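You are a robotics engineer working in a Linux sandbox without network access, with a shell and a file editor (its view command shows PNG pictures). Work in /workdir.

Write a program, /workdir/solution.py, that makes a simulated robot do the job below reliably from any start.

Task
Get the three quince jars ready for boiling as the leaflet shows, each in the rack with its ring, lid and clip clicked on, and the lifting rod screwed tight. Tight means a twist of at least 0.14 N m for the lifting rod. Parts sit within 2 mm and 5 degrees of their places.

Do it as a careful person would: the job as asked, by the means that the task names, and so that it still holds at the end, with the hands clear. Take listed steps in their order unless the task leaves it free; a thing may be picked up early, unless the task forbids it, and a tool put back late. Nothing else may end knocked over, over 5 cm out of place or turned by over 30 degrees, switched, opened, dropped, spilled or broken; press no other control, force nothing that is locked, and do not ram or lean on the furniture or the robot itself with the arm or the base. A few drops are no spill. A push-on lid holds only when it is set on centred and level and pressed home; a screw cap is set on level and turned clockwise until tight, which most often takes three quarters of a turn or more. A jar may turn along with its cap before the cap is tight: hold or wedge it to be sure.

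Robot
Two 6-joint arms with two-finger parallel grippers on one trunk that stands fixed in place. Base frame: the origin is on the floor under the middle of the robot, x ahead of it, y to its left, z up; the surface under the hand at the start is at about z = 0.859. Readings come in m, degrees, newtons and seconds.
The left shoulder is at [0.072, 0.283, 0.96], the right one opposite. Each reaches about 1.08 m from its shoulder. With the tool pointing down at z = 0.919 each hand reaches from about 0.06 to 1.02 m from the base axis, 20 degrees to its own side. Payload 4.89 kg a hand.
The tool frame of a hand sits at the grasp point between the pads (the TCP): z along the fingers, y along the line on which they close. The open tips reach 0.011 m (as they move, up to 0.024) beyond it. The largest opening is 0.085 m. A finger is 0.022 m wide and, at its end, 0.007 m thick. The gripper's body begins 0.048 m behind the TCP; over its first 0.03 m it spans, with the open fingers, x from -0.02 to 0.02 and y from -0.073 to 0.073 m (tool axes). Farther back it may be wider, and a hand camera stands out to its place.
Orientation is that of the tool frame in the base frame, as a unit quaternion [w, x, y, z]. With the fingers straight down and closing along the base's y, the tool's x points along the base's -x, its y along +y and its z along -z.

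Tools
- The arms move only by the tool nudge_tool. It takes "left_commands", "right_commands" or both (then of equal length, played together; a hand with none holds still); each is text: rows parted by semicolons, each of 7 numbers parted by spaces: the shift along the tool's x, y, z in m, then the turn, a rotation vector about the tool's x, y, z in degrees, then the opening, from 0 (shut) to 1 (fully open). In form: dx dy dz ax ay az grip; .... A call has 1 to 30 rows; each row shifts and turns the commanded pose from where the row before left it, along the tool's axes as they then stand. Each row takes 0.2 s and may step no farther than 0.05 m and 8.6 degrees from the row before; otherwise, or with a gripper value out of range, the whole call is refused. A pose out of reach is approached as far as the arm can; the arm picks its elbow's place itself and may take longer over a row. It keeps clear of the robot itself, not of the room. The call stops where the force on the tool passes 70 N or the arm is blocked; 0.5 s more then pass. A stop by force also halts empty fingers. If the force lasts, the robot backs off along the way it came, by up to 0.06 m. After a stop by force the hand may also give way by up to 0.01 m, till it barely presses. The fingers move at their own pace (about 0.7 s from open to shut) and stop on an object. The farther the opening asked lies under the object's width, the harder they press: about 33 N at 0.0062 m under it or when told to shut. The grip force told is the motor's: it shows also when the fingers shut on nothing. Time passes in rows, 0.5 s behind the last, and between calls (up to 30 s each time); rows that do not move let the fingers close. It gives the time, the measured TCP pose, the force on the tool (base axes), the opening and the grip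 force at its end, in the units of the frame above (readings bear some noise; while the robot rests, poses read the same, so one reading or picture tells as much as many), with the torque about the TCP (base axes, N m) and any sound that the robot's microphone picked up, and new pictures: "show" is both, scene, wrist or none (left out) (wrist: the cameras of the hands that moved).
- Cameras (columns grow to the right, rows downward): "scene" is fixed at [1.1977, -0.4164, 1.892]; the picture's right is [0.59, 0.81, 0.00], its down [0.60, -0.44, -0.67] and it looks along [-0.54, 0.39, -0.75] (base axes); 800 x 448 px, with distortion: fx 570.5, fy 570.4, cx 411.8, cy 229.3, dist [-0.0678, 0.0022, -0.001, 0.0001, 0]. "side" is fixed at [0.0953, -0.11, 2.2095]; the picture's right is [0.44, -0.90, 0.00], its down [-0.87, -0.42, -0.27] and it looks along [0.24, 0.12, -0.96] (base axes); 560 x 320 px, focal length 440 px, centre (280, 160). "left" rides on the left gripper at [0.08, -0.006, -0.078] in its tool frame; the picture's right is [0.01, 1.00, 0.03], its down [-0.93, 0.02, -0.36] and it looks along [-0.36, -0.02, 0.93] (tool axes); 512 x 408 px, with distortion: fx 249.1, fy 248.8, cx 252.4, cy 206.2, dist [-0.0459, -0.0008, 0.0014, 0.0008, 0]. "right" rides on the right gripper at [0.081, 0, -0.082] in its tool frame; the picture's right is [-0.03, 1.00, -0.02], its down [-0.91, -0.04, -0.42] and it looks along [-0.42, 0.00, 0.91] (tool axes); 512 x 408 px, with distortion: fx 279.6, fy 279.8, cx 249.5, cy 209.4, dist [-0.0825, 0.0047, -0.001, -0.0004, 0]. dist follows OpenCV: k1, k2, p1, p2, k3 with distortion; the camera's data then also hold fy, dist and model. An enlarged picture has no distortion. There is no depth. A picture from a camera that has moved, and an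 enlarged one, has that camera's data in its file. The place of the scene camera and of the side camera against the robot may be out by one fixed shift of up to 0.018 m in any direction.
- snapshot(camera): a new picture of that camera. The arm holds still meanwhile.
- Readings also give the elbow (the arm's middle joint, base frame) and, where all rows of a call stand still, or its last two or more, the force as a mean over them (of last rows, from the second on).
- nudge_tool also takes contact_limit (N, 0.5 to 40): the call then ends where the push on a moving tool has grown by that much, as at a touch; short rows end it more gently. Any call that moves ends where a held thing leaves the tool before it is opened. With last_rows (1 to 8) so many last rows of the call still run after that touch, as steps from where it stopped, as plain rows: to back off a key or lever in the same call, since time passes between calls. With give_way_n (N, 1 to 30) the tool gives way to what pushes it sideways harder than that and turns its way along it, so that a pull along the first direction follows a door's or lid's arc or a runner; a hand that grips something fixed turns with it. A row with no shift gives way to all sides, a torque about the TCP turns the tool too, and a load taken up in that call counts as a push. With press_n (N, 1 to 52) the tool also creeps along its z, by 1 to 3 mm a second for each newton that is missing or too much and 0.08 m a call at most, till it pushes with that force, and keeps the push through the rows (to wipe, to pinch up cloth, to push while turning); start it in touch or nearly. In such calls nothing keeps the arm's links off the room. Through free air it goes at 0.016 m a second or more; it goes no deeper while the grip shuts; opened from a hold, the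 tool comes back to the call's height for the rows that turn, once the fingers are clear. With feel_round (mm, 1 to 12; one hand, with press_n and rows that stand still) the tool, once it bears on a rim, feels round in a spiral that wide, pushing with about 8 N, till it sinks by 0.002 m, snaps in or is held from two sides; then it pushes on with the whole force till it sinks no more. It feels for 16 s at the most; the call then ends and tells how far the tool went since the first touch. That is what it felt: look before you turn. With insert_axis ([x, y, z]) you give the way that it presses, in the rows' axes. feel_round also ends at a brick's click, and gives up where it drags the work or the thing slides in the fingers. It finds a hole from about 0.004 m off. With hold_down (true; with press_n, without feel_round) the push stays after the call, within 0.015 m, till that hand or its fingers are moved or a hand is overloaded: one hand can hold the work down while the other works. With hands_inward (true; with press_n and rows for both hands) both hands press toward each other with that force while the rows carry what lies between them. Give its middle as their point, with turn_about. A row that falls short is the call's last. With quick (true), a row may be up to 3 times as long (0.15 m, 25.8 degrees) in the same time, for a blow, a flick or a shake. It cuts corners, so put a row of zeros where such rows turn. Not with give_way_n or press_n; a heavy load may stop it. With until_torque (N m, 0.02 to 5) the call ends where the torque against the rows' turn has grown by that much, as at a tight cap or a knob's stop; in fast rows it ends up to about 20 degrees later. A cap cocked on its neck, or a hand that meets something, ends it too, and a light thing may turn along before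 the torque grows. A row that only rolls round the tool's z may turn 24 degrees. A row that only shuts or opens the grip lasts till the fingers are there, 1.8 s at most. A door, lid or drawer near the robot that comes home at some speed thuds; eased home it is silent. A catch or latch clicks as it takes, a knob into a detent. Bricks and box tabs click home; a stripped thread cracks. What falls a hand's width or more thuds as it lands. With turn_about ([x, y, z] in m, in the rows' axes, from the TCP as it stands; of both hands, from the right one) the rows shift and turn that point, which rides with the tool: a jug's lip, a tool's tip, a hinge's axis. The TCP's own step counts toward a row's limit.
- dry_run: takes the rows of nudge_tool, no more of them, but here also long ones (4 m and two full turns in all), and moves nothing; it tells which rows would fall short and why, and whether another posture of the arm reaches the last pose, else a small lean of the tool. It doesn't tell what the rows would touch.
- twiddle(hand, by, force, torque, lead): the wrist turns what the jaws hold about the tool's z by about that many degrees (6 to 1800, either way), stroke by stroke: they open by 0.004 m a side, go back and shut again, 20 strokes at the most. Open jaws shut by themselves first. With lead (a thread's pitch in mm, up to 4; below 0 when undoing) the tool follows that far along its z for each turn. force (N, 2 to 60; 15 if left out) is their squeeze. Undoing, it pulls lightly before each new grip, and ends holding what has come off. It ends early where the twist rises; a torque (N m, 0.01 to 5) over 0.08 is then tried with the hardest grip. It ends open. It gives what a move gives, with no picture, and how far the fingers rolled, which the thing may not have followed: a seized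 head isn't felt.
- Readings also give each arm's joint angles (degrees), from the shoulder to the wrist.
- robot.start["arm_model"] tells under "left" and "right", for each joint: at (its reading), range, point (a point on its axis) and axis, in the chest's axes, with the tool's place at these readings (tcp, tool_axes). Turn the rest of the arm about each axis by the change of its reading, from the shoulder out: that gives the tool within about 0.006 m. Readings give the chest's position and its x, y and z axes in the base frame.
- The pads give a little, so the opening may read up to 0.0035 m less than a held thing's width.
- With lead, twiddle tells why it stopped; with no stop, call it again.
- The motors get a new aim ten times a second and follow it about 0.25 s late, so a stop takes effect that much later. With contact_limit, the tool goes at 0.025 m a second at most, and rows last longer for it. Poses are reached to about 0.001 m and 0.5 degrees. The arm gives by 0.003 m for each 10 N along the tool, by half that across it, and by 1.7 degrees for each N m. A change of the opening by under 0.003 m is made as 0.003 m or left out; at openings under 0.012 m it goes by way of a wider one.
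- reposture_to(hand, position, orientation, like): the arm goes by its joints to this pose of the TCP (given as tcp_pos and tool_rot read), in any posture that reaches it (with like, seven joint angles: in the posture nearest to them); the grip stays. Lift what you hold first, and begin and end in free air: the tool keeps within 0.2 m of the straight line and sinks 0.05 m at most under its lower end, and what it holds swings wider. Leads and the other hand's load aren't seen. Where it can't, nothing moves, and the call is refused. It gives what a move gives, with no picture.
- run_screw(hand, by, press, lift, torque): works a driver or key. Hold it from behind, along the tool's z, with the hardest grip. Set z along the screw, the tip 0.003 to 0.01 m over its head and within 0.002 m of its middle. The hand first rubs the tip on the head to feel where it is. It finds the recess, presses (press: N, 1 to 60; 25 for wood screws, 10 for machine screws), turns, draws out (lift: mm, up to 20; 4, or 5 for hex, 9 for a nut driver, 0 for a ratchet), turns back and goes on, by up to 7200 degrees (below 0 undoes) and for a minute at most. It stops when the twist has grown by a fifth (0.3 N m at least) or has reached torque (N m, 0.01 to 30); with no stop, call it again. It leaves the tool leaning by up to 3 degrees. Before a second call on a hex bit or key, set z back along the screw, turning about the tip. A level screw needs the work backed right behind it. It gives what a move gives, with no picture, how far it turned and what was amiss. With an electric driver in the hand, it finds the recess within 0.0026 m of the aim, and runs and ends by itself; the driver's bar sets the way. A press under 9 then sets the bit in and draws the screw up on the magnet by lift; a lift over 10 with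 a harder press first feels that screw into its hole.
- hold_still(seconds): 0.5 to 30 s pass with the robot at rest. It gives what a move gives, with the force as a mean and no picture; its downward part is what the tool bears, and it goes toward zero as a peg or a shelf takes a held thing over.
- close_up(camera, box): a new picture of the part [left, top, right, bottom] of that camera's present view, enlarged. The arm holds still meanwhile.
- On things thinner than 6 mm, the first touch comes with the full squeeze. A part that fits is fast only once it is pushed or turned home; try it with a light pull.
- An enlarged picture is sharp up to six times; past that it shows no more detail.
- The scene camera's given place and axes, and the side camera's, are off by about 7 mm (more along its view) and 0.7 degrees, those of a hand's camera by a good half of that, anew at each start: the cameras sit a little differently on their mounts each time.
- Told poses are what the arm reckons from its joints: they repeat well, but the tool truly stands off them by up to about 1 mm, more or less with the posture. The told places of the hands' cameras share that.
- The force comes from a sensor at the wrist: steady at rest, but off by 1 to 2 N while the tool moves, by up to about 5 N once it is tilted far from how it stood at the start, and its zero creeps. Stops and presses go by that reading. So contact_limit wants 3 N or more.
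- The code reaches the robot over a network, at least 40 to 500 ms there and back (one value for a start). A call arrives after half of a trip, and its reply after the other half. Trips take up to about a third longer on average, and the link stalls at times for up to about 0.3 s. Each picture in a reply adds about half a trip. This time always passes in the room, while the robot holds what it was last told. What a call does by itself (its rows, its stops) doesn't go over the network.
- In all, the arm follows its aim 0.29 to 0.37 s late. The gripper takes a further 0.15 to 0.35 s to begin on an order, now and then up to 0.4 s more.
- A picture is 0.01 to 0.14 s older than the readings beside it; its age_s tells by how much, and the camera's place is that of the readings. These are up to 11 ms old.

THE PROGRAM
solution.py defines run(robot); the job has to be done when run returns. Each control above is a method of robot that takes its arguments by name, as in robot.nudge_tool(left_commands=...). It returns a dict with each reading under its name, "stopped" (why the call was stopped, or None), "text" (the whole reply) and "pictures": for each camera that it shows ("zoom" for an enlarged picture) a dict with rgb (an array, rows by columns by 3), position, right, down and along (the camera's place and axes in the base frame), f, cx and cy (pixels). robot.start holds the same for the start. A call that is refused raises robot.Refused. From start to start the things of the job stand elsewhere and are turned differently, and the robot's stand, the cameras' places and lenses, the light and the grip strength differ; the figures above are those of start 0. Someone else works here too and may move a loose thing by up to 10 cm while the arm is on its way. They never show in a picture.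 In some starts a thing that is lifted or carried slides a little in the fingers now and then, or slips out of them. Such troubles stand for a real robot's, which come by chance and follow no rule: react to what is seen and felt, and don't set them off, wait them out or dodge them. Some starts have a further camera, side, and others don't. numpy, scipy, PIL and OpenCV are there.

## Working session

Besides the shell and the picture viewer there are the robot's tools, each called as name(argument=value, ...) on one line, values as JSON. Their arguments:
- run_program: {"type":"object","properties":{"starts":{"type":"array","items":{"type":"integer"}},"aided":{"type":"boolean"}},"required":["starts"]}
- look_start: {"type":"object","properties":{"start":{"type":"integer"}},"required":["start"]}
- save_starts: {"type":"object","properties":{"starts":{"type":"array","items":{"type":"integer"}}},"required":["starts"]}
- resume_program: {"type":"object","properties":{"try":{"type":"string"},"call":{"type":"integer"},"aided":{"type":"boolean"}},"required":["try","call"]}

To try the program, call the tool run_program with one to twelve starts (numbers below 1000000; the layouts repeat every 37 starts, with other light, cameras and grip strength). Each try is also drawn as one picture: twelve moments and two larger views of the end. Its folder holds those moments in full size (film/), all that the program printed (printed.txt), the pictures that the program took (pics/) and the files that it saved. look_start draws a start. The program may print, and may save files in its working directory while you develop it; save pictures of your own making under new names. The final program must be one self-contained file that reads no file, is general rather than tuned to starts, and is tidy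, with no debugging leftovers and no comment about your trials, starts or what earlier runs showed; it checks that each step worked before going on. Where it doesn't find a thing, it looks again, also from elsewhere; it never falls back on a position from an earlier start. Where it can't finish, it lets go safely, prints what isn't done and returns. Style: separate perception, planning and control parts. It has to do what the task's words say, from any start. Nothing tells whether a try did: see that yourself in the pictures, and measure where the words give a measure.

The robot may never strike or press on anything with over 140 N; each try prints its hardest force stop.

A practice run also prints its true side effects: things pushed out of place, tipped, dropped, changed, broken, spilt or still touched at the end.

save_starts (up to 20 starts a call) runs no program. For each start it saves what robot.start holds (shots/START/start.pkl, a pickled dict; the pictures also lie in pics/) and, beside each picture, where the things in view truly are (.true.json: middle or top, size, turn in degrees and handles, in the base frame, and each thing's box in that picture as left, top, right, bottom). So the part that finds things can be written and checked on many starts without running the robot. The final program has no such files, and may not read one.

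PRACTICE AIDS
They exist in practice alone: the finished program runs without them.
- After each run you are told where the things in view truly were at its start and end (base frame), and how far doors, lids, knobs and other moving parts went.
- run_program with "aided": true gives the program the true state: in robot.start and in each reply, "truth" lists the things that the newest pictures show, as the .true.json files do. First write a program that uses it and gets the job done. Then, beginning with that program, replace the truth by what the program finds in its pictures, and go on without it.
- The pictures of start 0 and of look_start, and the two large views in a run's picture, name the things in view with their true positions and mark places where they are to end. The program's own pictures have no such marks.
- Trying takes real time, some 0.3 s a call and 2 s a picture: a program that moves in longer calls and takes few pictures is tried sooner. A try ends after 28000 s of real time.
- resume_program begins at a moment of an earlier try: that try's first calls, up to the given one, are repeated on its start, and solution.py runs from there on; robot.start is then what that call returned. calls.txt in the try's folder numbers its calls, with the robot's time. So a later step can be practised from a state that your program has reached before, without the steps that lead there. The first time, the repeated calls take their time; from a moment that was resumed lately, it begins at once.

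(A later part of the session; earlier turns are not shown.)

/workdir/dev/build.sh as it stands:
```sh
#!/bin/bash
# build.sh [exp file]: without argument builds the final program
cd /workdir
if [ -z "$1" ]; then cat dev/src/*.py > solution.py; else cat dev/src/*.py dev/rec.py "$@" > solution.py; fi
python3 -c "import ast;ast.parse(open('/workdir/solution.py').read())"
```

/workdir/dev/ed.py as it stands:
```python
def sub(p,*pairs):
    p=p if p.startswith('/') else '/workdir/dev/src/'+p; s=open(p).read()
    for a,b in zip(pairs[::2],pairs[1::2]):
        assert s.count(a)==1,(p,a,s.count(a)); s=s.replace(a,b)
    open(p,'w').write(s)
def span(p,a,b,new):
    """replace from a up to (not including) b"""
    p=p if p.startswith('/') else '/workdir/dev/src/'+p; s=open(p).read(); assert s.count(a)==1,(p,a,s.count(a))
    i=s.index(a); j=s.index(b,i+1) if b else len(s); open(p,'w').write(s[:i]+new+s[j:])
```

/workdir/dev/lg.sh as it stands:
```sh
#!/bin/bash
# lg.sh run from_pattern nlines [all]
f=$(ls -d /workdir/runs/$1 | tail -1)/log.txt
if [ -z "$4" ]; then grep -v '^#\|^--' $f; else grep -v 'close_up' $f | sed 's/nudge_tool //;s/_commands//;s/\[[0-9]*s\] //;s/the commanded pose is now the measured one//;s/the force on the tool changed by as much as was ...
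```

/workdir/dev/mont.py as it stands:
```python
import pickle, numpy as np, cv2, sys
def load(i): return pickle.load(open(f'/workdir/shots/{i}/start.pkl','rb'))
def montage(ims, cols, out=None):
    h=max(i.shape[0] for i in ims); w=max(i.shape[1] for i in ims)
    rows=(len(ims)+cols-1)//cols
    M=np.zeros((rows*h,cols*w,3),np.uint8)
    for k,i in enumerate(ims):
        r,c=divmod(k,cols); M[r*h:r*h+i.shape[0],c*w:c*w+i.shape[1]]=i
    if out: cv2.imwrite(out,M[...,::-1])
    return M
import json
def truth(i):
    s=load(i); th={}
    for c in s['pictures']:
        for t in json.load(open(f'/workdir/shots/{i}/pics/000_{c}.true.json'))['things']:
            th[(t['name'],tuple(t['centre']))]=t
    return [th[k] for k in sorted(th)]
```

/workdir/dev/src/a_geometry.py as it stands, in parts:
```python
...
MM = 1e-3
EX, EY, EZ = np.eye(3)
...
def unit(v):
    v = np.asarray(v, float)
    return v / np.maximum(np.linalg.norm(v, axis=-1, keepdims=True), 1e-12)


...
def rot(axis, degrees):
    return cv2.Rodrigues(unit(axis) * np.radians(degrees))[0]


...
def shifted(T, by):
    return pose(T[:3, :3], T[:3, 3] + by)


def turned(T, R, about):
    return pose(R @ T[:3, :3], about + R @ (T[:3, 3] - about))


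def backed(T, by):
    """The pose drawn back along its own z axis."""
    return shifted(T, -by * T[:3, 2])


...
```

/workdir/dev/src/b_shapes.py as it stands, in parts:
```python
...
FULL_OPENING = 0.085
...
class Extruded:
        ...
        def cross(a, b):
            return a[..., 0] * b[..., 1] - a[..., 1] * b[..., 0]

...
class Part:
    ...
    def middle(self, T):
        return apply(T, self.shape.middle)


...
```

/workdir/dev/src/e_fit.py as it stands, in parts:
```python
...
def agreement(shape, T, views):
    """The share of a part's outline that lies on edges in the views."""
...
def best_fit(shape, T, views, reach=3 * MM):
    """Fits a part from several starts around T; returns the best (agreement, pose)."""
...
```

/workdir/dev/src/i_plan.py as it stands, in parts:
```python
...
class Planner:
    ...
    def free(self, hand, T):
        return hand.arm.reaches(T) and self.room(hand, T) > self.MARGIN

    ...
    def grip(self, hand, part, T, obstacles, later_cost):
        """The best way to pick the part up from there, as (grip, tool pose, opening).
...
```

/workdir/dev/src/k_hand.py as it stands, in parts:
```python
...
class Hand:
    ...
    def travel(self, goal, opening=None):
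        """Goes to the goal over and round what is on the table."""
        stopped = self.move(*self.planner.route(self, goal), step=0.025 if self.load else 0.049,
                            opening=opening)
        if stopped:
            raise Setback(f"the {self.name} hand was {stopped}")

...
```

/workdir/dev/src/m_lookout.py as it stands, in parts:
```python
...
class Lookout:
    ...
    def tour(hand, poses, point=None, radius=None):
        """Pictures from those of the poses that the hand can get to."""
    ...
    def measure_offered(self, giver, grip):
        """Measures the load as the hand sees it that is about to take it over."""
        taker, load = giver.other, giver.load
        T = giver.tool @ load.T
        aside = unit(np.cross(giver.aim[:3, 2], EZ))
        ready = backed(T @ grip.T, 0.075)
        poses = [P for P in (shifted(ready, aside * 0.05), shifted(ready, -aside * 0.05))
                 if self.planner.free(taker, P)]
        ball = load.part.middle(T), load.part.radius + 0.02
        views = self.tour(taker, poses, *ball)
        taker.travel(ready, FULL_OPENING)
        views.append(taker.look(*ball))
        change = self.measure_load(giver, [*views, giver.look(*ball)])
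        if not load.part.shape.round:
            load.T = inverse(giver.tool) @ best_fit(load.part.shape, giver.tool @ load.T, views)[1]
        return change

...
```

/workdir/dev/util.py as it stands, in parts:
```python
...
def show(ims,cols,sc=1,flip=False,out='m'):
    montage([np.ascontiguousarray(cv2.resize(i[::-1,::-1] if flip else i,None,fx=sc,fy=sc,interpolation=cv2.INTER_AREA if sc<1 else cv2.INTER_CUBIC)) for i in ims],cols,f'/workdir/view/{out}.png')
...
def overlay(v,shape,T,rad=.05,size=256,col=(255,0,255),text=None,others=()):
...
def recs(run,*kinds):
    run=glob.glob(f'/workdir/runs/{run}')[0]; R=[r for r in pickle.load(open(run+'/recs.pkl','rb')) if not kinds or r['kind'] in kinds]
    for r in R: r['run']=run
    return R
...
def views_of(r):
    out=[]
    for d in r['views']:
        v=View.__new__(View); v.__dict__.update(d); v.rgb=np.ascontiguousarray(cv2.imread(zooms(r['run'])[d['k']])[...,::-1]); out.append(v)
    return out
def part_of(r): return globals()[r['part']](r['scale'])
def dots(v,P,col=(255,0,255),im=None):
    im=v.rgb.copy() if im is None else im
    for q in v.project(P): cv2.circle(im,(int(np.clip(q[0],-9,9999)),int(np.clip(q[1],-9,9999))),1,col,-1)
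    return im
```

```bash
cd /workdir && W=150 dev/lg.sh 021_start10 '== rod 3' 75 all | sed 's/M=\[[^]]*\]//' | grep -v 'w=0.085\|^-- rack'; python3 - <<'E'
import sys; sys.path.insert(0,'/workdir/dev')
from util import *
ims=[]
for r in recs('021_start10','held'):
  if r['n']==819:
    p=part_of(r); V=views_of(r); Tt=shifted(r['T'],r['true']['centre']-p.middle(r['T']))
    s,T2=best_fit(p.shape,Tt,V); print(r['n'],s,[agreement(p.shape,T2,[v]) for v in V],(p.middle(T2)-r['true']['centre'])/MM)
    for v in V: ims+= [overlay(v,p.shape,r['T'],.09,380,others=[(p.shape,T2,(0,255,255))],text=str(r['n']))]
show(ims,4)
E
```

```text
== rod 3 call 775 cpu 215
== inspect left rod [0.7419,0.3338,0.8751]
== seen rod score 0.63 [0.57,0.54,0.52,0.61,0.69] col 1.00 tilt 84 yaw 149 ERR [-0.0,-0.3,-0.2] true tilt 84 yaw 48
== grip cost 1.3 placing False w 10 open 26 lean 6 roll -37 room 6.7
#787 t=1425.8 {'left': 20} p=[0.7429,0.3328,0.9901] F=[-0.3,-0.4,0.3]  w=0.0264 ff=0.0
#788 t=1428.9 {'left': 3,'contact_limit': 4} p=[0.7369,0.335,0.9338] F=[0.3,0.5,1.0]  w=0.0264 ff=0.1
== confirm [-1.8,0.9,0.0]
#790 t=1431.0 {'left': 3,'contact_limit': 4} p=[0.7327,0.3374,0.9057] F=[0.0,-0.6,0.7]  w=0.0264 ff=0.1
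#791 t=1433.0 {'left': 6,'contact_limit': 4} p=[0.7311,0.3385,0.8947] F=[0.0,-0.4,0.9]  w=0.0264 ff=0.1
#792 t=1434.6 {'left': 1} p=[0.7312,0.3385,0.8948] F=[0.1,-0.2,0.7]  w=0.0095 ff=31.5
#793 t=1437.0 {'left': 8} p=[0.7314,0.3378,1.0226] F=[-0.2,-0.2,-0.5]  w=0.0095 ff=31.9
-- placing right 0.1599 -175
-- placing left 0.1581 130
== handover [0.5906,0.2576,1.0726] [0.0,-0.7094,-0.7048] True
#794 t=1442.5 {'left': 23} p=[0.5906,0.2573,1.0735] F=[-0.7,0.0,-1.2]  w=0.0095 ff=31.8
== held score 0.56 [0.4,0.45,0.41,0.58] d [-0.8,0.9,-14.0] [0.2,-13.2,-0.7] tilt 59 yaw -91 ERR [-0.2,8.5,10.5] true tilt 45 yaw 133
== handover [0.5906,0.2576,1.0771] [0.0,-0.7856,-0.6188] True
#803 t=1466.4 {'left': 3} p=[0.5908,0.257,1.0778] F=[-0.7,0.2,-1.6]  w=0.0095 ff=31.4
== held score 0.61 [0.43,0.63,0.59,0.36] d [-2.0,-0.4,12.7] [-0.1,13.7,1.0] tilt 38 yaw -90 ERR [-0.4,1.2,-1.2] true tilt 39 yaw 130
== handover [0.5906,0.2576,1.0732] [0.0,-0.7063,-0.7079] True
#812 t=1489.1 {'left': 3} p=[0.5907,0.2571,1.0738] F=[-0.5,0.0,-1.1]  w=0.0095 ff=32.2
== held score 0.54 [0.36,0.45,0.41,0.56] d [1.8,0.5,-11.9] [0.2,-13.1,-1.0] tilt 58 yaw -91 ERR [-0.3,8.7,9.4] true tilt 45 yaw 133
#820 t=1506.8 {'right': 2} p=[0.5911,0.1555,1.1291] F=[-1.3,1.5,0.1]  w=0.0485 ff=0.1
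#821 t=1507.8 {'right': 1} p=[0.5911,0.1556,1.1291] F=[-1.0,1.8,0.3]  w=0.0485 ff=0.2
#822 t=1510.0 {'right': 3,'contact_limit': 4} p=[0.5902,0.1872,1.1089] F=[-1.2,2.2,0.2]  w=0.0485 ff=0.0
#823 t=1511.0 {'right': 1} p=[0.5909,0.1881,1.1089] F=[-1.0,1.1,0.2]  w=0.0485 ff=0.1
#824 t=1512.0 {'right': 1} p=[0.5915,0.1876,1.1086] F=[-1.3,1.5,-0.1]  w=0.0485 ff=0.0
#825 t=1514.0 {'right': 6,'contact_limit': 4} p=[0.5908,0.1975,1.1022] F=[-1.0,1.5,0.4]  w=0.0485 ff=0.0
#826 t=1516.3 {'right': 1} p=[0.591,0.1975,1.1022] F=[0.0,1.6,-0.1]  w=0.0313 ff=32.0
#827 t=1517.8 {'left': 1} p=[0.5905,0.2572,1.0738] F=[-0.3,0.0,-0.3]  w=0.0257 ff=0.1
#828 t=1519.8 {'left': 6} p=[0.5912,0.3141,1.1301] F=[-0.4,0.0,-0.8]  w=0.0257 ff=0.0
-- placing right 0.159 95
#830 t=1531.9 {'right': 28} p=[0.5909,0.0583,1.1266] F=[-0.7,1.1,-1.3]  w=0.0313 ff=32.1
== held score 0.70 [0.53,0.74] d [-12.1,0.5,-2.8] [-1.1,-13.0,-0.2] tilt 13 yaw 32 ERR [-0.7,0.1,0.7] true tilt 13 yaw -113
-- placing right 0.1553 95
#837 t=1545.1 {'right': 4} p=[0.5938,0.0618,1.129] F=[-1.0,0.6,-1.2]  w=0.0313 ff=31.5
== held score 0.63 [0.47,0.69] d [-0.0,0.5,0.1] [0.5,0.3,0.1] tilt 0 yaw 32 ERR [0.0,-0.1,0.1] true tilt 1 yaw -115
#843 t=1553.9 {'right': 1} p=[0.5941,0.0602,1.1288] F=[-1.2,1.0,-0.7]  w=0.0313 ff=32.3
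#844 t=1558.3 {'right': 4,'contact_limit': 4} p=[0.5946,0.06,1.0373] F=[-0.8,0.9,-0.8]  w=0.0313 ff=31.9
== held score 0.60 [0.46,0.64] d [0.2,0.2,-0.0] [-0.1,-0.1,-0.0] tilt 0 yaw 32 ERR [-0.7,0.1,0.8] true tilt 0 yaw -114
#850 t=1565.4 {'right': 1} p=[0.5948,0.061,1.035] F=[-0.7,0.3,-1.0]  w=0.0313 ff=32.0
#851 t=1566.4 {'right': 1} p=[0.5941,0.0603,1.0347] F=[-1.1,0.6,-1.0]  w=0.0313 ff=31.5
#852 t=1567.4 {'right': 1} p=[0.5948,0.0609,1.0355] F=[-1.1,1.0,-0.7]  w=0.0313 ff=32.4
#853 t=1570.0 {'right': 14,'contact_limit': 4} p=[0.5949,0.0605,1.0278] F=[-1.8,0.5,0.1]  w=0.0313 ff=32.1 STOP: stopped in row 10
== lowered,high by 7.8
#854 t=1575.0 {'right': 21} p=[0.5885,0.0539,1.0275] F=[5.3,-0.8,-0.3]  w=0.0313 ff=31.7
#855 t=1576.6 {'right': 11,'contact_limit': 3} p=[0.5884,0.054,1.0275] F=[4.1,-0.4,-0.1]  w=0.0313 ff=31.5 STOP: stopped in row 5 (
819 0.5570528929529514 [np.float64(0.33359818833531535), np.float64(0.47039739591468244), np.float64(0.46151483032652296), np.float64(0.5734165110286001)] [-0.836 10.879 12.011]
```

View /workdir/view/m.png

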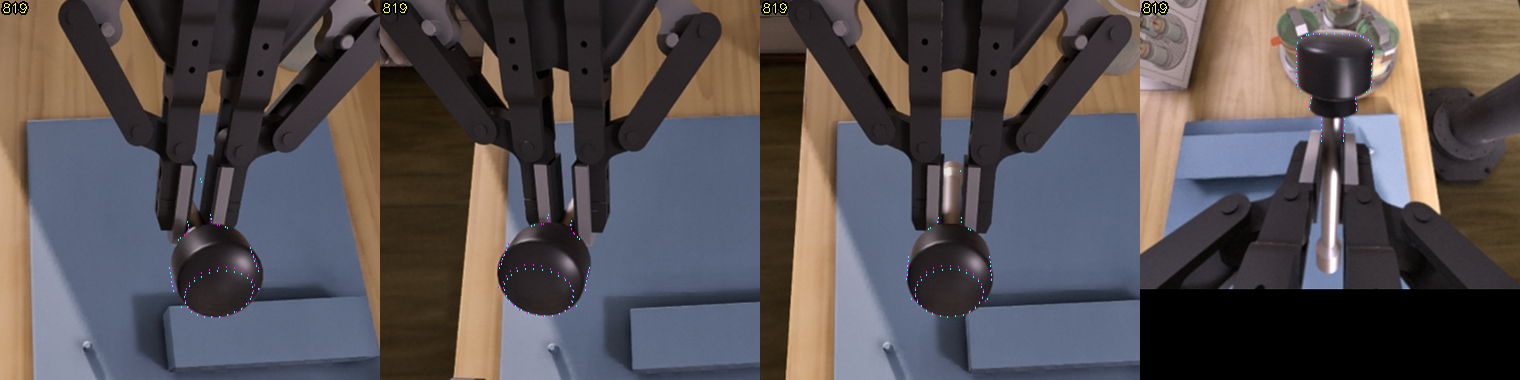

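```bash
cd /workdir && cat > /tmp/e.py <<'E'
import sys; sys.path.insert(0,'dev')
from ed import *
span('m_lookout.py','''        aside = unit(np.cross(giver.aim[:3, 2], EZ))''','''        taker.travel(ready, FULL_OPENING)''','''        ball = load.part.middle(T), load.part.radius + 0.02
        ready, views = backed(T @ grip.T, 0.075), []
        for side in (1, -1):
            poses = [turned(backed(ready, 0.03), rot(EZ, side * swing), ball[0]) for swing in (50, 35, 20)]
            views += self.tour(taker, [P for P in poses if self.planner.free(taker, P)][:1], *ball)
''')
E
python3 /tmp/e.py; dev/build.sh dev/dbg.py; python3 - <<'E'
import sys; sys.path.insert(0,'/workdir/dev')
from util import *
r=[r for r in recs('021_start7','sighting') if r['part']=='rod'][0]
V=views_of(r); o=r['obstacles']; o=o[o[:,2]>r['table']+.02]
show([dots(v,o)[::-1,::-1] for v in V[1:2]]+[V[3].rgb[::-1,::-1],V[4].rgb[::-1,::-1]],3)
E
```

```text
(no output)
```

View /workdir/view/m.png

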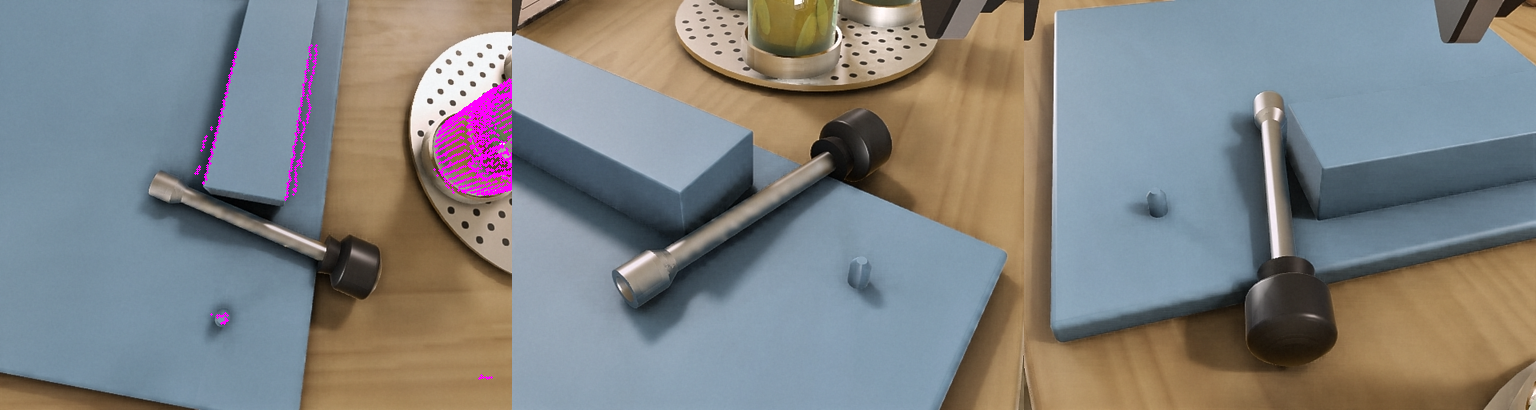

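run_program(starts=[4,12,13,14,16,17,18,19], aided=true)

```text
start 4: the program ran to its end; ended at 1141 s after 775 calls; force stops 0; side effects: pj seal on the floor; picture: runs/022_start4/film.png
truly, at the start (base frame, m): bottling rack middle [0.62, -0.051, 0.874], turned -108.0 degrees; bottling jar middle [0.591, 0.307, 0.906], turned -15.0 degrees; rubber ring middle [0.695, -0.248, 0.882], turned 161.0 degrees; glass lid middle [0.614, -0.199, 0.879], turned -144.0 degrees; bottling jar middle [0.669, 0.289, 0.906], turned 50.0 degrees; rubber ring middle [0.692, -0.342, 0.882], turned 11.0 degrees; glass lid middle [0.564, -0.365, 0.879], turned -125.0 degrees; bottling jar middle [0.595, 0.191, 0.906], turned -70.0 degrees; rubber ring middle [0.688, -0.431, 0.882], turned 177.0 degrees; glass lid middle [0.493, -0.421, 0.879], turned 82.0 degrees; spring clip middle [0.724, 0.271, 0.877], turned -100.0 degrees; spring clip middle [0.692, 0.197, 0.877], turned -74.0 degrees; spring clip middle [0.792, 0.237, 0.877], turned -89.0 degrees; lifting rod middle [0.55, 0.134, 0.877], turned 90.0 degrees; bottling rack right board middle [0.626, -0.335, 0.871], turned -93.0 degrees; bottling rack left board middle [0.684, 0.205, 0.88], turned -85.0 degrees
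truly, at the end (base frame, m): bottling rack middle [0.62, -0.051, 0.874], turned -108.0 degrees; bottling jar middle [0.61, 0.0, 0.902], turned -42.0 degrees; rubber ring middle [0.585, -0.089, 0.929], turned -22.0 degrees; glass lid middle [0.614, -0.199, 0.879], turned -144.0 degrees; bottling jar middle [0.67, -0.068, 0.902], turned 30.0 degrees; rubber ring middle [0.676, -0.07, 0.929], turned -18.0 degrees; glass lid middle [0.564, -0.365, 0.879], turned -125.0 degrees; bottling jar middle [0.58, -0.087, 0.902], turned -72.0 degrees; rubber ring middle [-1.36, -1.424, 0.023], turned -133.0 degrees; glass lid middle [0.493, -0.421, 0.879], turned 82.0 degrees; spring clip middle [0.724, 0.271, 0.877], turned -100.0 degrees; spring clip middle [0.692, 0.197, 0.877], turned -74.0 degrees; spring clip middle [0.792, 0.237, 0.877], turned -89.0 degrees; lifting rod middle [0.55, 0.134, 0.877], turned 90.0 degrees; bottling rack right board middle [0.626, -0.335, 0.871], turned -93.0 degrees
truly, parts that move: linen drawer slides from 0 (shut) to 361 (open) mm: 0 at the start, 0 to 0 on the way, 0 at the end
Trying again: the ring slipped out of the fingers.
Giving up: no loose ring is to be seen.
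Not fitted: ring, lid, lid, lid, clip, clip, clip, rod

start 12: the program ran to its end; ended at 1805 s after 916 calls; force stops 0; side effects: none; picture: runs/022_start12/film.png
truly, at the start (base frame, m): bottling rack middle [0.551, 0.007, 0.88], turned -102.0 degrees; bottling jar middle [0.51, 0.317, 0.912], turned 91.0 degrees; rubber ring middle [0.649, -0.168, 0.885], turned -19.0 degrees; glass lid middle [0.578, -0.218, 0.883], turned 101.0 degrees; bottling jar middle [0.76, 0.318, 0.912], turned -106.0 degrees; rubber ring middle [0.641, -0.267, 0.885], turned 162.0 degrees; glass lid middle [0.458, -0.261, 0.883], turned 156.0 degrees; bottling jar middle [0.676, 0.231, 0.912], turned -75.0 degrees; rubber ring middle [0.64, -0.355, 0.885], turned -2.0 degrees; glass lid middle [0.454, -0.339, 0.883], turned 74.0 degrees; spring clip middle [0.493, 0.23, 0.883], turned 176.0 degrees; spring clip middle [0.769, 0.138, 0.871], turned -156.0 degrees; spring clip middle [0.613, 0.356, 0.883], turned 16.0 degrees; lifting rod middle [0.719, 0.447, 0.877], turned -109.0 degrees; bottling rack right board middle [0.575, -0.26, 0.874], turned -92.0 degrees; bottling rack left board middle [0.617, 0.263, 0.886], turned -101.0 degrees
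truly, at the end (base frame, m): bottling rack middle [0.551, 0.007, 0.88], turned -102.0 degrees; bottling jar middle [0.534, 0.059, 0.909], turned 124.0 degrees; rubber ring middle [0.52, -0.035, 0.937], turned -12.0 degrees; glass lid middle [0.514, -0.035, 0.945], turned 137.0 degrees; bottling jar middle [0.514, -0.035, 0.909], turned -152.0 degrees; rubber ring middle [0.611, -0.006, 0.937], turned -13.0 degrees; glass lid middle [0.605, -0.005, 0.945], turned 145.0 degrees; bottling jar middle [0.605, -0.004, 0.909], turned -66.0 degrees; rubber ring middle [0.54, 0.057, 0.937], turned -13.0 degrees; glass lid middle [0.535, 0.058, 0.945], turned 77.0 degrees; spring clip middle [0.605, -0.004, 0.945], turned 77.0 degrees; spring clip middle [0.534, 0.059, 0.945], turned 78.0 degrees; spring clip middle [0.514, -0.035, 0.945], turned 78.0 degrees; lifting rod middle [0.551, 0.007, 0.956], turned 89.0 degrees; bottling rack right board middle [0.575, -0.26, 0.874], turned -92.0 degrees; bottling rack left board middle [0.617, 0.263, 0.886], turned -101.0 degrees
truly, parts that move: fondue fork drawer slides from 0 (shut) to 361 (open) mm: 0 at the start, 0 to 0 on the way, 0 at the end; linen drawer slides from 0 (shut) to 361 (open) mm: 0 at the start, 0 to 0 on the way, 0 at the end
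Trying again: the jar does not keep still in the fingers.
Trying again: the lid does not keep still in the fingers.
All three jars are closed in the rack, and the lifting rod is tight.

start 13: the program ran to its end; ended at 1664 s after 853 calls; force stops 0; side effects: none; picture: runs/022_start13/film.png
truly, at the start (base frame, m): bottling rack middle [0.595, -0.038, 0.868], turned -18.0 degrees; bottling jar middle [0.563, 0.256, 0.899], turned 125.0 degrees; rubber ring middle [0.683, -0.243, 0.876], turned 179.0 degrees; glass lid middle [0.463, -0.321, 0.873], turned -179.0 degrees; bottling jar middle [0.61, 0.422, 0.879], turned 170.0 degrees; rubber ring middle [0.674, -0.331, 0.876], turned 173.0 degrees; glass lid middle [0.528, -0.323, 0.873], turned 36.0 degrees; bottling jar middle [0.702, 0.248, 0.899], turned 48.0 degrees; rubber ring middle [0.668, -0.43, 0.876], turned 162.0 degrees; glass lid middle [0.53, -0.41, 0.873], turned 77.0 degrees; spring clip middle [0.788, 0.315, 0.866], turned 43.0 degrees; spring clip middle [0.487, 0.235, 0.871], turned 65.0 degrees; spring clip middle [0.681, 0.33, 0.871], turned 99.0 degrees; lifting rod middle [0.572, 0.144, 0.874], turned 25.0 degrees; bottling rack right board middle [0.609, -0.328, 0.865], turned -94.0 degrees; hazelnut cup middle [0.781, -0.527, 0.892], turned -122.0 degrees
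truly, at the end (base frame, m): bottling rack middle [0.595, -0.038, 0.868], turned -18.0 degrees; bottling jar middle [0.612, 0.011, 0.896], turned 82.0 degrees; rubber ring middle [0.614, 0.016, 0.922], turned 69.0 degrees; glass lid middle [0.631, -0.076, 0.93], turned -171.0 degrees; bottling jar middle [0.545, -0.048, 0.896], turned -160.0 degrees; rubber ring middle [0.546, -0.043, 0.922], turned 71.0 degrees; glass lid middle [0.611, 0.011, 0.93], turned 60.0 degrees; bottling jar middle [0.631, -0.076, 0.896], turned -19.0 degrees; rubber ring middle [0.633, -0.071, 0.922], turned 69.0 degrees; glass lid middle [0.545, -0.048, 0.93], turned 94.0 degrees; spring clip middle [0.612, 0.011, 0.93], turned -18.0 degrees; spring clip middle [0.545, -0.048, 0.93], turned -18.0 degrees; spring clip middle [0.631, -0.076, 0.93], turned -18.0 degrees; lifting rod middle [0.595, -0.038, 0.94], turned 143.0 degrees; bottling rack right board middle [0.609, -0.328, 0.865], turned -94.0 degrees
Trying again: the jar is no longer where it was.
All three jars are closed in the rack, and the lifting rod is tight.

start 14: the program ran to its end; ended at 2116 s after 967 calls; force stops 0; side effects: none; picture: runs/022_start14/film.png
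truly, at the start (base frame, m): bottling rack middle [0.469, 0.106, 0.873], turned 104.0 degrees; bottling jar middle [0.453, 0.375, 0.905], turned -173.0 degrees; rubber ring middle [0.575, -0.056, 0.88], turned -3.0 degrees; glass lid middle [0.384, -0.03, 0.877], turned 157.0 degrees; bottling jar middle [0.535, 0.589, 0.884], turned 175.0 degrees; rubber ring middle [0.566, -0.148, 0.88], turned -24.0 degrees; glass lid middle [0.432, -0.131, 0.877], turned 24.0 degrees; bottling jar middle [0.732, 0.345, 0.884], turned 90.0 degrees; rubber ring middle [0.562, -0.242, 0.88], turned 172.0 degrees; glass lid middle [0.441, -0.205, 0.877], turned 122.0 degrees; spring clip middle [0.627, 0.402, 0.875], turned 75.0 degrees; spring clip middle [0.611, 0.517, 0.875], turned -139.0 degrees; spring clip middle [0.532, 0.396, 0.875], turned -79.0 degrees; lifting rod middle [0.469, 0.5, 0.882], turned -7.0 degrees; bottling rack left board middle [0.528, 0.4, 0.878], turned -96.0 degrees; bottling rack right board middle [0.505, -0.144, 0.868], turned -94.0 degrees
truly, at the end (base frame, m): bottling rack middle [0.469, 0.106, 0.873], turned 104.0 degrees; bottling jar middle [0.484, 0.157, 0.901], turned -165.0 degrees; rubber ring middle [0.502, 0.066, 0.929], turned -166.0 degrees; glass lid middle [0.484, 0.157, 0.937], turned 177.0 degrees; bottling jar middle [0.507, 0.068, 0.901], turned 87.0 degrees; rubber ring middle [0.478, 0.155, 0.929], turned -165.0 degrees; glass lid middle [0.507, 0.068, 0.937], turned 31.0 degrees; bottling jar middle [0.418, 0.093, 0.901], turned 166.0 degrees; rubber ring middle [0.412, 0.091, 0.929], turned -159.0 degrees; glass lid middle [0.418, 0.093, 0.937], turned 154.0 degrees; spring clip middle [0.507, 0.068, 0.937], turned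 104.0 degrees; spring clip middle [0.484, 0.157, 0.937], turned 105.0 degrees; spring clip middle [0.418, 0.093, 0.937], turned 104.0 degrees; lifting rod middle [0.469, 0.106, 0.947], turned -63.0 degrees; bottling rack left board middle [0.528, 0.4, 0.878], turned -96.0 degrees; hazelnut cup middle [0.68, -0.362, 0.896], turned -121.0 degrees
Trying again: the lid does not keep still in the fingers.
All three jars are closed in the rack, and the lifting rod is tight.

start 16: the program ran to its end; ended at 1482 s after 783 calls; force stops 0; side effects: none; picture: runs/022_start16/film.png
truly, at the start (base frame, m): bottling rack middle [0.645, 0.112, 0.866], turned 105.0 degrees; bottling jar middle [0.613, 0.479, 0.898], turned 29.0 degrees; rubber ring middle [0.765, -0.048, 0.874], turned -177.0 degrees; glass lid middle [0.668, -0.054, 0.871], turned 53.0 degrees; bottling jar middle [0.728, 0.486, 0.898], turned -27.0 degrees; rubber ring middle [0.755, -0.14, 0.874], turned 176.0 degrees; glass lid middle [0.555, -0.107, 0.871], turned 76.0 degrees; bottling jar middle [0.832, 0.437, 0.898], turned 151.0 degrees; rubber ring middle [0.744, -0.233, 0.874], turned 178.0 degrees; glass lid middle [0.617, -0.129, 0.871], turned 173.0 degrees; spring clip middle [0.7, 0.402, 0.869], turned 42.0 degrees; spring clip middle [0.797, 0.274, 0.883], turned -169.0 degrees; spring clip middle [0.612, 0.415, 0.869], turned 175.0 degrees; lifting rod middle [0.614, 0.313, 0.879], turned -7.0 degrees; bottling rack right board middle [0.687, -0.136, 0.862], turned -95.0 degrees; hazelnut cup middle [0.868, -0.349, 0.889], turned -120.0 degrees
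truly, at the end (base frame, m): bottling rack middle [0.645, 0.112, 0.866], turned 105.0 degrees; bottling jar middle [0.682, 0.073, 0.894], turned -16.0 degrees; rubber ring middle [0.654, 0.162, 0.922], turned -164.0 degrees; glass lid middle [0.594, 0.098, 0.93], turned 54.0 degrees; bottling jar middle [0.659, 0.164, 0.894], turned -52.0 degrees; rubber ring middle [0.677, 0.072, 0.922], turned -165.0 degrees; glass lid middle [0.683, 0.074, 0.93], turned 91.0 degrees; bottling jar middle [0.594, 0.098, 0.894], turned 130.0 degrees; rubber ring middle [0.588, 0.096, 0.922], turned -167.0 degrees; glass lid middle [0.659, 0.163, 0.93], turned -159.0 degrees; spring clip middle [0.682, 0.073, 0.93], turned 104.0 degrees; spring clip middle [0.594, 0.098, 0.93], turned 104.0 degrees; spring clip middle [0.659, 0.164, 0.93], turned 104.0 degrees; lifting rod middle [0.645, 0.112, 0.941], turned -95.0 degrees
All three jars are closed in the rack, and the lifting rod is tight.

start 17: the program ran to its end; ended at 1827 s after 958 calls; force stops 0; side effects: none; picture: runs/022_start17/film.png
truly, at the start (base frame, m): bottling rack middle [0.541, 0.144, 0.868], turned -71.0 degrees; bottling jar middle [0.445, 0.324, 0.901], turned 139.0 degrees; rubber ring middle [0.644, -0.014, 0.875], turned -165.0 degrees; glass lid middle [0.552, -0.005, 0.872], turned -115.0 degrees; bottling jar middle [0.49, 0.485, 0.901], turned -41.0 degrees; rubber ring middle [0.658, -0.101, 0.875], turned 2.0 degrees; glass lid middle [0.565, -0.117, 0.872], turned 30.0 degrees; bottling jar middle [0.625, 0.523, 0.901], turned 103.0 degrees; rubber ring middle [0.665, -0.191, 0.875], turned 1.0 degrees; glass lid middle [0.452, -0.207, 0.872], turned 86.0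 degrees; spring clip middle [0.657, 0.272, 0.859], turned -25.0 degrees; spring clip middle [0.505, 0.285, 0.871], turned -62.0 degrees; spring clip middle [0.413, 0.473, 0.871], turned -34.0 degrees; lifting rod middle [0.518, 0.424, 0.878], turned 165.0 degrees; bottling rack right board middle [0.589, -0.11, 0.863], turned -82.0 degrees; bottling rack left board middle [0.541, 0.421, 0.874], turned -71.0 degrees
truly, at the end (base frame, m): bottling rack middle [0.541, 0.144, 0.868], turned -71.0 degrees; bottling jar middle [0.53, 0.09, 0.897], turned 120.0 degrees; rubber ring middle [0.536, 0.092, 0.926], turned 19.0 degrees; glass lid middle [0.499, 0.18, 0.934], turned -123.0 degrees; bottling jar middle [0.499, 0.179, 0.897], turned -87.0 degrees; rubber ring middle [0.599, 0.163, 0.926], turned 19.0 degrees; glass lid middle [0.53, 0.091, 0.934], turned 100.0 degrees; bottling jar middle [0.593, 0.162, 0.897], turned 70.0 degrees; rubber ring middle [0.505, 0.181, 0.926], turned 19.0 degrees; glass lid middle [0.593, 0.162, 0.934], turned 108.0 degrees; spring clip middle [0.53, 0.09, 0.934], turned 109.0 degrees; spring clip middle [0.499, 0.179, 0.934], turned 109.0 degrees; spring clip middle [0.593, 0.162, 0.934], turned 109.0 degrees; lifting rod middle [0.541, 0.144, 0.945], turned 137.0 degrees; bottling rack left board middle [0.541, 0.421, 0.874], turned -71.0 degrees
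All three jars are closed in the rack, and the lifting rod is tight.

start 18: the program ran to its end; ended at 835 s after 491 calls; force stops 0; side effects: none; picture: runs/022_start18/film.png
truly, at the start (base frame, m): bottling rack middle [0.569, 0.092, 0.877], turned -87.0 degrees; bottling jar middle [0.511, 0.488, 0.909], turned 20.0 degrees; rubber ring middle [0.618, -0.095, 0.884], turned -23.0 degrees; glass lid middle [0.521, -0.077, 0.882], turned -152.0 degrees; bottling jar middle [0.543, 0.22, 0.898], turned -70.0 degrees; rubber ring middle [0.615, -0.178, 0.884], turned -20.0 degrees; glass lid middle [0.436, -0.24, 0.882], turned 156.0 degrees; bottling jar middle [0.765, 0.305, 0.888], turned 86.0 degrees; rubber ring middle [0.613, -0.264, 0.884], turned -15.0 degrees; glass lid middle [0.5, -0.287, 0.882], turned 10.0 degrees; spring clip middle [0.409, 0.232, 0.868], turned 174.0 degrees; spring clip middle [0.583, 0.371, 0.88], turned 122.0 degrees; spring clip middle [0.653, 0.476, 0.88], turned 43.0 degrees; lifting rod middle [0.444, 0.434, 0.886], turned -83.0 degrees; bottling rack right board middle [0.552, -0.18, 0.873], turned -91.0 degrees; bottling rack left board middle [0.557, 0.377, 0.883], turned -97.0 degrees
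truly, at the end (base frame, m): bottling rack middle [0.569, 0.092, 0.877], turned -87.0 degrees; bottling jar middle [0.54, 0.137, 0.906], turned -3.0 degrees; rubber ring middle [0.629, 0.095, 0.934], turned 2.0 degrees; glass lid middle [0.521, -0.076, 0.882], turned -152.0 degrees; bottling jar middle [0.623, 0.095, 0.906], turned -26.0 degrees; rubber ring middle [0.616, -0.176, 0.884], turned -19.0 degrees; glass lid middle [0.437, -0.239, 0.882], turned 156.0 degrees; bottling jar middle [0.545, 0.044, 0.906], turned 123.0 degrees; rubber ring middle [0.614, -0.262, 0.884], turned -15.0 degrees; glass lid middle [0.502, -0.286, 0.882], turned 11.0 degrees; spring clip middle [0.409, 0.232, 0.868], turned 174.0 degrees; spring clip middle [0.583, 0.371, 0.88], turned 122.0 degrees; spring clip middle [0.653, 0.476, 0.88], turned 43.0 degrees; lifting rod middle [0.444, 0.434, 0.886], turned -83.0 degrees; bottling rack left board middle [0.557, 0.377, 0.883], turned -97.0 degrees; bottling rack right board middle [0.553, -0.179, 0.873], turned -91.0 degrees
Trying again: the jar is no longer where it was.
Trying again: there is no room to grip the ring.
Trying again: there is no room to grip the ring.
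Trying again: there is no room to grip the ring.
Trying again: there is no room to grip the ring.
Trying again: there is no room to grip the ring.
Trying again: there is no room to grip the ring.
Trying again: there is no room to grip the ring.
Trying again: there is no room to grip the ring.
Trying again: there is no room to grip the ring.
Giving up: too many tries have failed.
Not fitted: ring, ring, lid, lid, lid, clip, clip, clip, rod

start 19: the program ran to its end; ended at 1429 s after 793 calls; force stops 0; side effects: pj lid broken; picture: runs/022_start19/film.png
truly, at the start (base frame, m): bottling rack middle [0.49, -0.056, 0.877], turned 10.0 degrees; bottling jar middle [0.371, 0.286, 0.898], turned -147.0 degrees; rubber ring middle [0.548, -0.227, 0.883], turned 166.0 degrees; glass lid middle [0.433, -0.45, 0.881], turned 27.0 degrees; bottling jar middle [0.524, 0.329, 0.909], turned 126.0 degrees; rubber ring middle [0.535, -0.318, 0.883], turned 175.0 degrees; glass lid middle [0.326, -0.381, 0.881], turned 2.0 degrees; bottling jar middle [0.675, 0.238, 0.909], turned -150.0 degrees; rubber ring middle [0.529, -0.412, 0.883], turned -4.0 degrees; glass lid middle [0.402, -0.31, 0.881], turned 163.0 degrees; spring clip middle [0.45, 0.199, 0.88], turned 161.0 degrees; spring clip middle [0.571, 0.205, 0.88], turned -29.0 degrees; spring clip middle [0.588, 0.293, 0.88], turned -73.0 degrees; lifting rod middle [0.375, 0.188, 0.88], turned 145.0 degrees; hazelnut cup middle [0.648, -0.516, 0.9], turned -123.0 degrees; bottling rack right board middle [0.473, -0.314, 0.872], turned -94.0 degrees
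truly, at the end (base frame, m): bottling rack middle [0.49, -0.056, 0.877], turned 10.0 degrees; bottling jar middle [0.449, -0.091, 0.906], turned -177.0 degrees; rubber ring middle [0.48, 0.002, 0.933], turned 99.0 degrees; glass lid middle [0.414, -0.49, 0.869], turned 127.0 degrees; bottling jar middle [0.541, -0.074, 0.906], turned 90.0 degrees; rubber ring middle [0.539, -0.069, 0.933], turned 99.0 degrees; glass lid middle [-8.516, 16.46, -59.999], turned 119.0 degrees; bottling jar middle [0.481, -0.004, 0.906], turned 144.0 degrees; rubber ring middle [0.448, -0.085, 0.933], turned 99.0 degrees; glass lid middle [0.46, -0.145, 0.879], turned 150.0 degrees; spring clip middle [0.45, 0.199, 0.88], turned 161.0 degrees; spring clip middle [0.571, 0.205, 0.88], turned -29.0 degrees; spring clip middle [0.588, 0.293, 0.88], turned -73.0 degrees; lifting rod middle [0.375, 0.188, 0.88], turned 145.0 degrees; bottling rack right board middle [0.486, -0.313, 0.872], turned -105.0 degrees; hazelnut cup middle [0.648, -0.516, 0.9], turned -123.0 degrees
Trying again: the jar does not keep still in the fingers.
Trying again: the ring slipped out of the fingers.
Trying again: the ring did not come between the fingers as planned.
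Trying again: something is in the way of the lid.
Trying again: the lid does not go down on its seat.
Trying again: the lid needs a new grip.
Trying again: the lid does not go down on its seat.
Trying again: the lid does not go down on its seat.
Trying again: the lid needs a new grip.
Trying again: the lid does not keep still in the fingers.
Trying again: the lid does not go down on its seat.
Giving up: too many tries have failed.
Not fitted: lid, lid, lid, clip, clip, clip, rod
```

```bash
cd /workdir; cp -r dev/src dev/old/src022; W=190 dev/lg.sh 022_start19 'slipped' 60
```

```text
!! SETBACK the ring slipped out of the fingers
== ring 1 call 421 cpu 116
== inspect right ring [0.5186,-0.41,0.9949]
== seen ring score 0.81 [0.77,0.75,0.72,0.76,0.7] col 1.00 tilt 3 yaw -109 ERR [-0.5,-0.1,0.5] true tilt 3 yaw -20
== grip cost 0.0 placing True w 11 open 15 lean 0 roll -2 room 3.0
== confirm [-0.0,-0.0,0.0]
!! SETBACK the ring did not come between the fingers as planned
== ring 1 call 441 cpu 121
== inspect right ring [0.5275,-0.4211,0.8945]
== seen ring score 0.82 [0.75,0.73,0.71,0.77,0.78] col 1.00 tilt 11 yaw 131 ERR [0.8,0.8,0.4] true tilt 169 yaw -140
== grip cost 0.0 placing True w 11 open 15 lean 11 roll -130 room 3.8
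== confirm [0.0,-0.1,0.0]
== held score 0.76 [0.8,0.54] d [1.8,-0.6,-1.4] [-0.2,-2.7,-1.2] tilt 3 yaw 11 ERR [0.1,-0.3,1.2] true tilt 178 yaw 101
== held score 0.83 [0.79,0.74] d [-0.3,-0.2,0.5] [-0.4,1.2,-0.7] tilt 1 yaw 11 ERR [0.1,0.2,0.9] true tilt 178 yaw 100
== lowered,high by 1.4
== SEATED ring True free 0.74 [0.5,0.2,0.3] 1deg col 1.00 | place tilt 0 yaw 10 ERR [-0.5,0.0,0.3] true tilt 180 yaw 99
== ring 0 call 485 cpu 137
== inspect right ring [0.5486,-0.2272,0.8841]
== seen ring score 0.83 [0.75,0.75,0.75,0.78,0.76] col 1.00 tilt 3 yaw 66 ERR [-0.0,0.1,0.4] true tilt 3 yaw 156
== grip cost 0.0 placing True w 11 open 15 lean 0 roll 150 room 3.0
== confirm [0.2,0.2,0.0]
== held score 0.81 [0.79,0.67] d [-0.0,0.8,-1.2] [2.4,-0.9,-1.9] tilt 2 yaw 12 ERR [-0.4,0.2,0.6] true tilt 0 yaw 100
== held score 0.79 [0.81,0.59] d [0.5,-0.9,-0.0] [-4.4,-0.3,1.5] tilt 4 yaw 8 ERR [0.2,0.2,1.0] true tilt 3 yaw 98
== lowered,high by 1.9
== SEATED ring True free 0.76 [0.1,-0.1,0.1] 1deg col 1.00 | place tilt 0 yaw 10 ERR [-0.1,0.4,0.6] true tilt 0 yaw 99
== lid 2 call 529 cpu 152
== inspect right lid [0.4021,-0.3109,0.8796]
== nothing there
== inspect right lid [0.3255,-0.3814,0.8764]
== nothing there
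== inspect right lid [0.4338,-0.45,0.8776]
== seen lid score 0.49 [0.53,0.42,0.45,0.24,0.57] col 1.00 tilt 0 yaw 0 ERR [-0.3,-0.1,0.4] true tilt 0 yaw 37
== grip cost 1.0 placing True w 52 open 68 lean 14 roll -67 room 1.8
== confirm [0.1,-0.2,0.0]
== held score 0.55 [0.62,0.15] d [-3.5,0.2,-1.9] [5.1,9.2,0.4] tilt 10 yaw 126 ERR [3.2,1.0,3.3] true tilt 59 yaw 149
!! SETBACK something is in the way of the lid
== lid 2 call 572 cpu 167
== held score 0.42 [0.57,0.18,0.29] d [-2.9,0.4,7.2] [-5.4,-23.9,-2.2] tilt 24 yaw 124 ERR [5.1,2.9,-3.4] true tilt 67 yaw 139
== held score 0.73 [0.75,0.35,0.6] d [5.9,-0.1,-2.2] [-1.5,-41.5,-0.9] tilt 41 yaw 127 ERR [-0.5,0.7,-1.0] true tilt 43 yaw 162
== held score 0.72 [0.67,0.66,0.64] d [-0.5,-0.1,-0.3] [-2.7,-1.3,0.5] tilt 2 yaw 27 ERR [0.3,0.5,-0.7] true tilt 2 yaw 70
== held score 0.70 [0.7,0.64,0.55] d [-0.7,-0.1,-0.1] [2.4,-0.4,-0.6] tilt 1 yaw 32 ERR [-0.2,0.3,-0.6] true tilt 1 yaw 73
== lowered,high by 3.3
!! SETBACK the lid does not go down on its seat
== lid 2 call 617 cpu 192
!! SETBACK the lid needs a new grip
== lid 2 call 622 cpu 193
== inspect right lid [0.4338,-0.4603,0.8694]
== seen lid score 0.77 [0.79,0.67,0.78,0.59,0.66] col 0.62 tilt 0 yaw 45 ERR [-0.0,-0.6,2.1] true tilt 180 yaw 127
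== grip cost 0.0 placing True w 52 open 68 lean 0 roll -27 room 10.6
== confirm [0.0,0.1,0.0]
== held score 0.69 [0.64,0.57] d [0.1,1.1,-0.6] [0.2,0.5,-8.3] tilt 0 yaw 118 ERR [-0.4,0.8,1.7] true tilt 180 yaw -169
== held score 0.71 [0.68,0.6] d [-0.2,-0.1,0.4] [0.6,-0.4,7.9] tilt 1 yaw 102 ERR [-0.2,0.4,1.7] true tilt 180 yaw -177
== held score 0.72 [0.68,0.61] d [0.1,-0.3,-0.2] [-0.1,0.2,-0.3] tilt 0 yaw 110 ERR [-0.0,0.8,1.5] true tilt 179 yaw -169
== lowered,high by 7.6
!! SETBACK the lid does not go down on its seat
== lid 2 call 662 cpu 211
== held score 0.69 [0.63,0.58,0.6] d [-0.1,0.3,0.0] [-0.0,0.1,8.0] tilt 0 yaw 116 ERR [0.2,0.5,1.5] true tilt 180 yaw -155
== held score 0.71 [0.68,0.59,0.57] d [0.0,-0.0,0.1] [-0.0,-0.5,8.0] tilt 1 yaw 117 ERR [-0.4,0.2,1.5] true tilt 179 yaw -147
== held score 0.70 [0.66,0.58,0.55] d [0.3,-0.1,-0.0] [0.2,0.3,0.0] tilt 1 yaw 124 ERR [-0.4,0.9,1.3] true tilt 180 yaw -139
== lowered,high by 7.8
```

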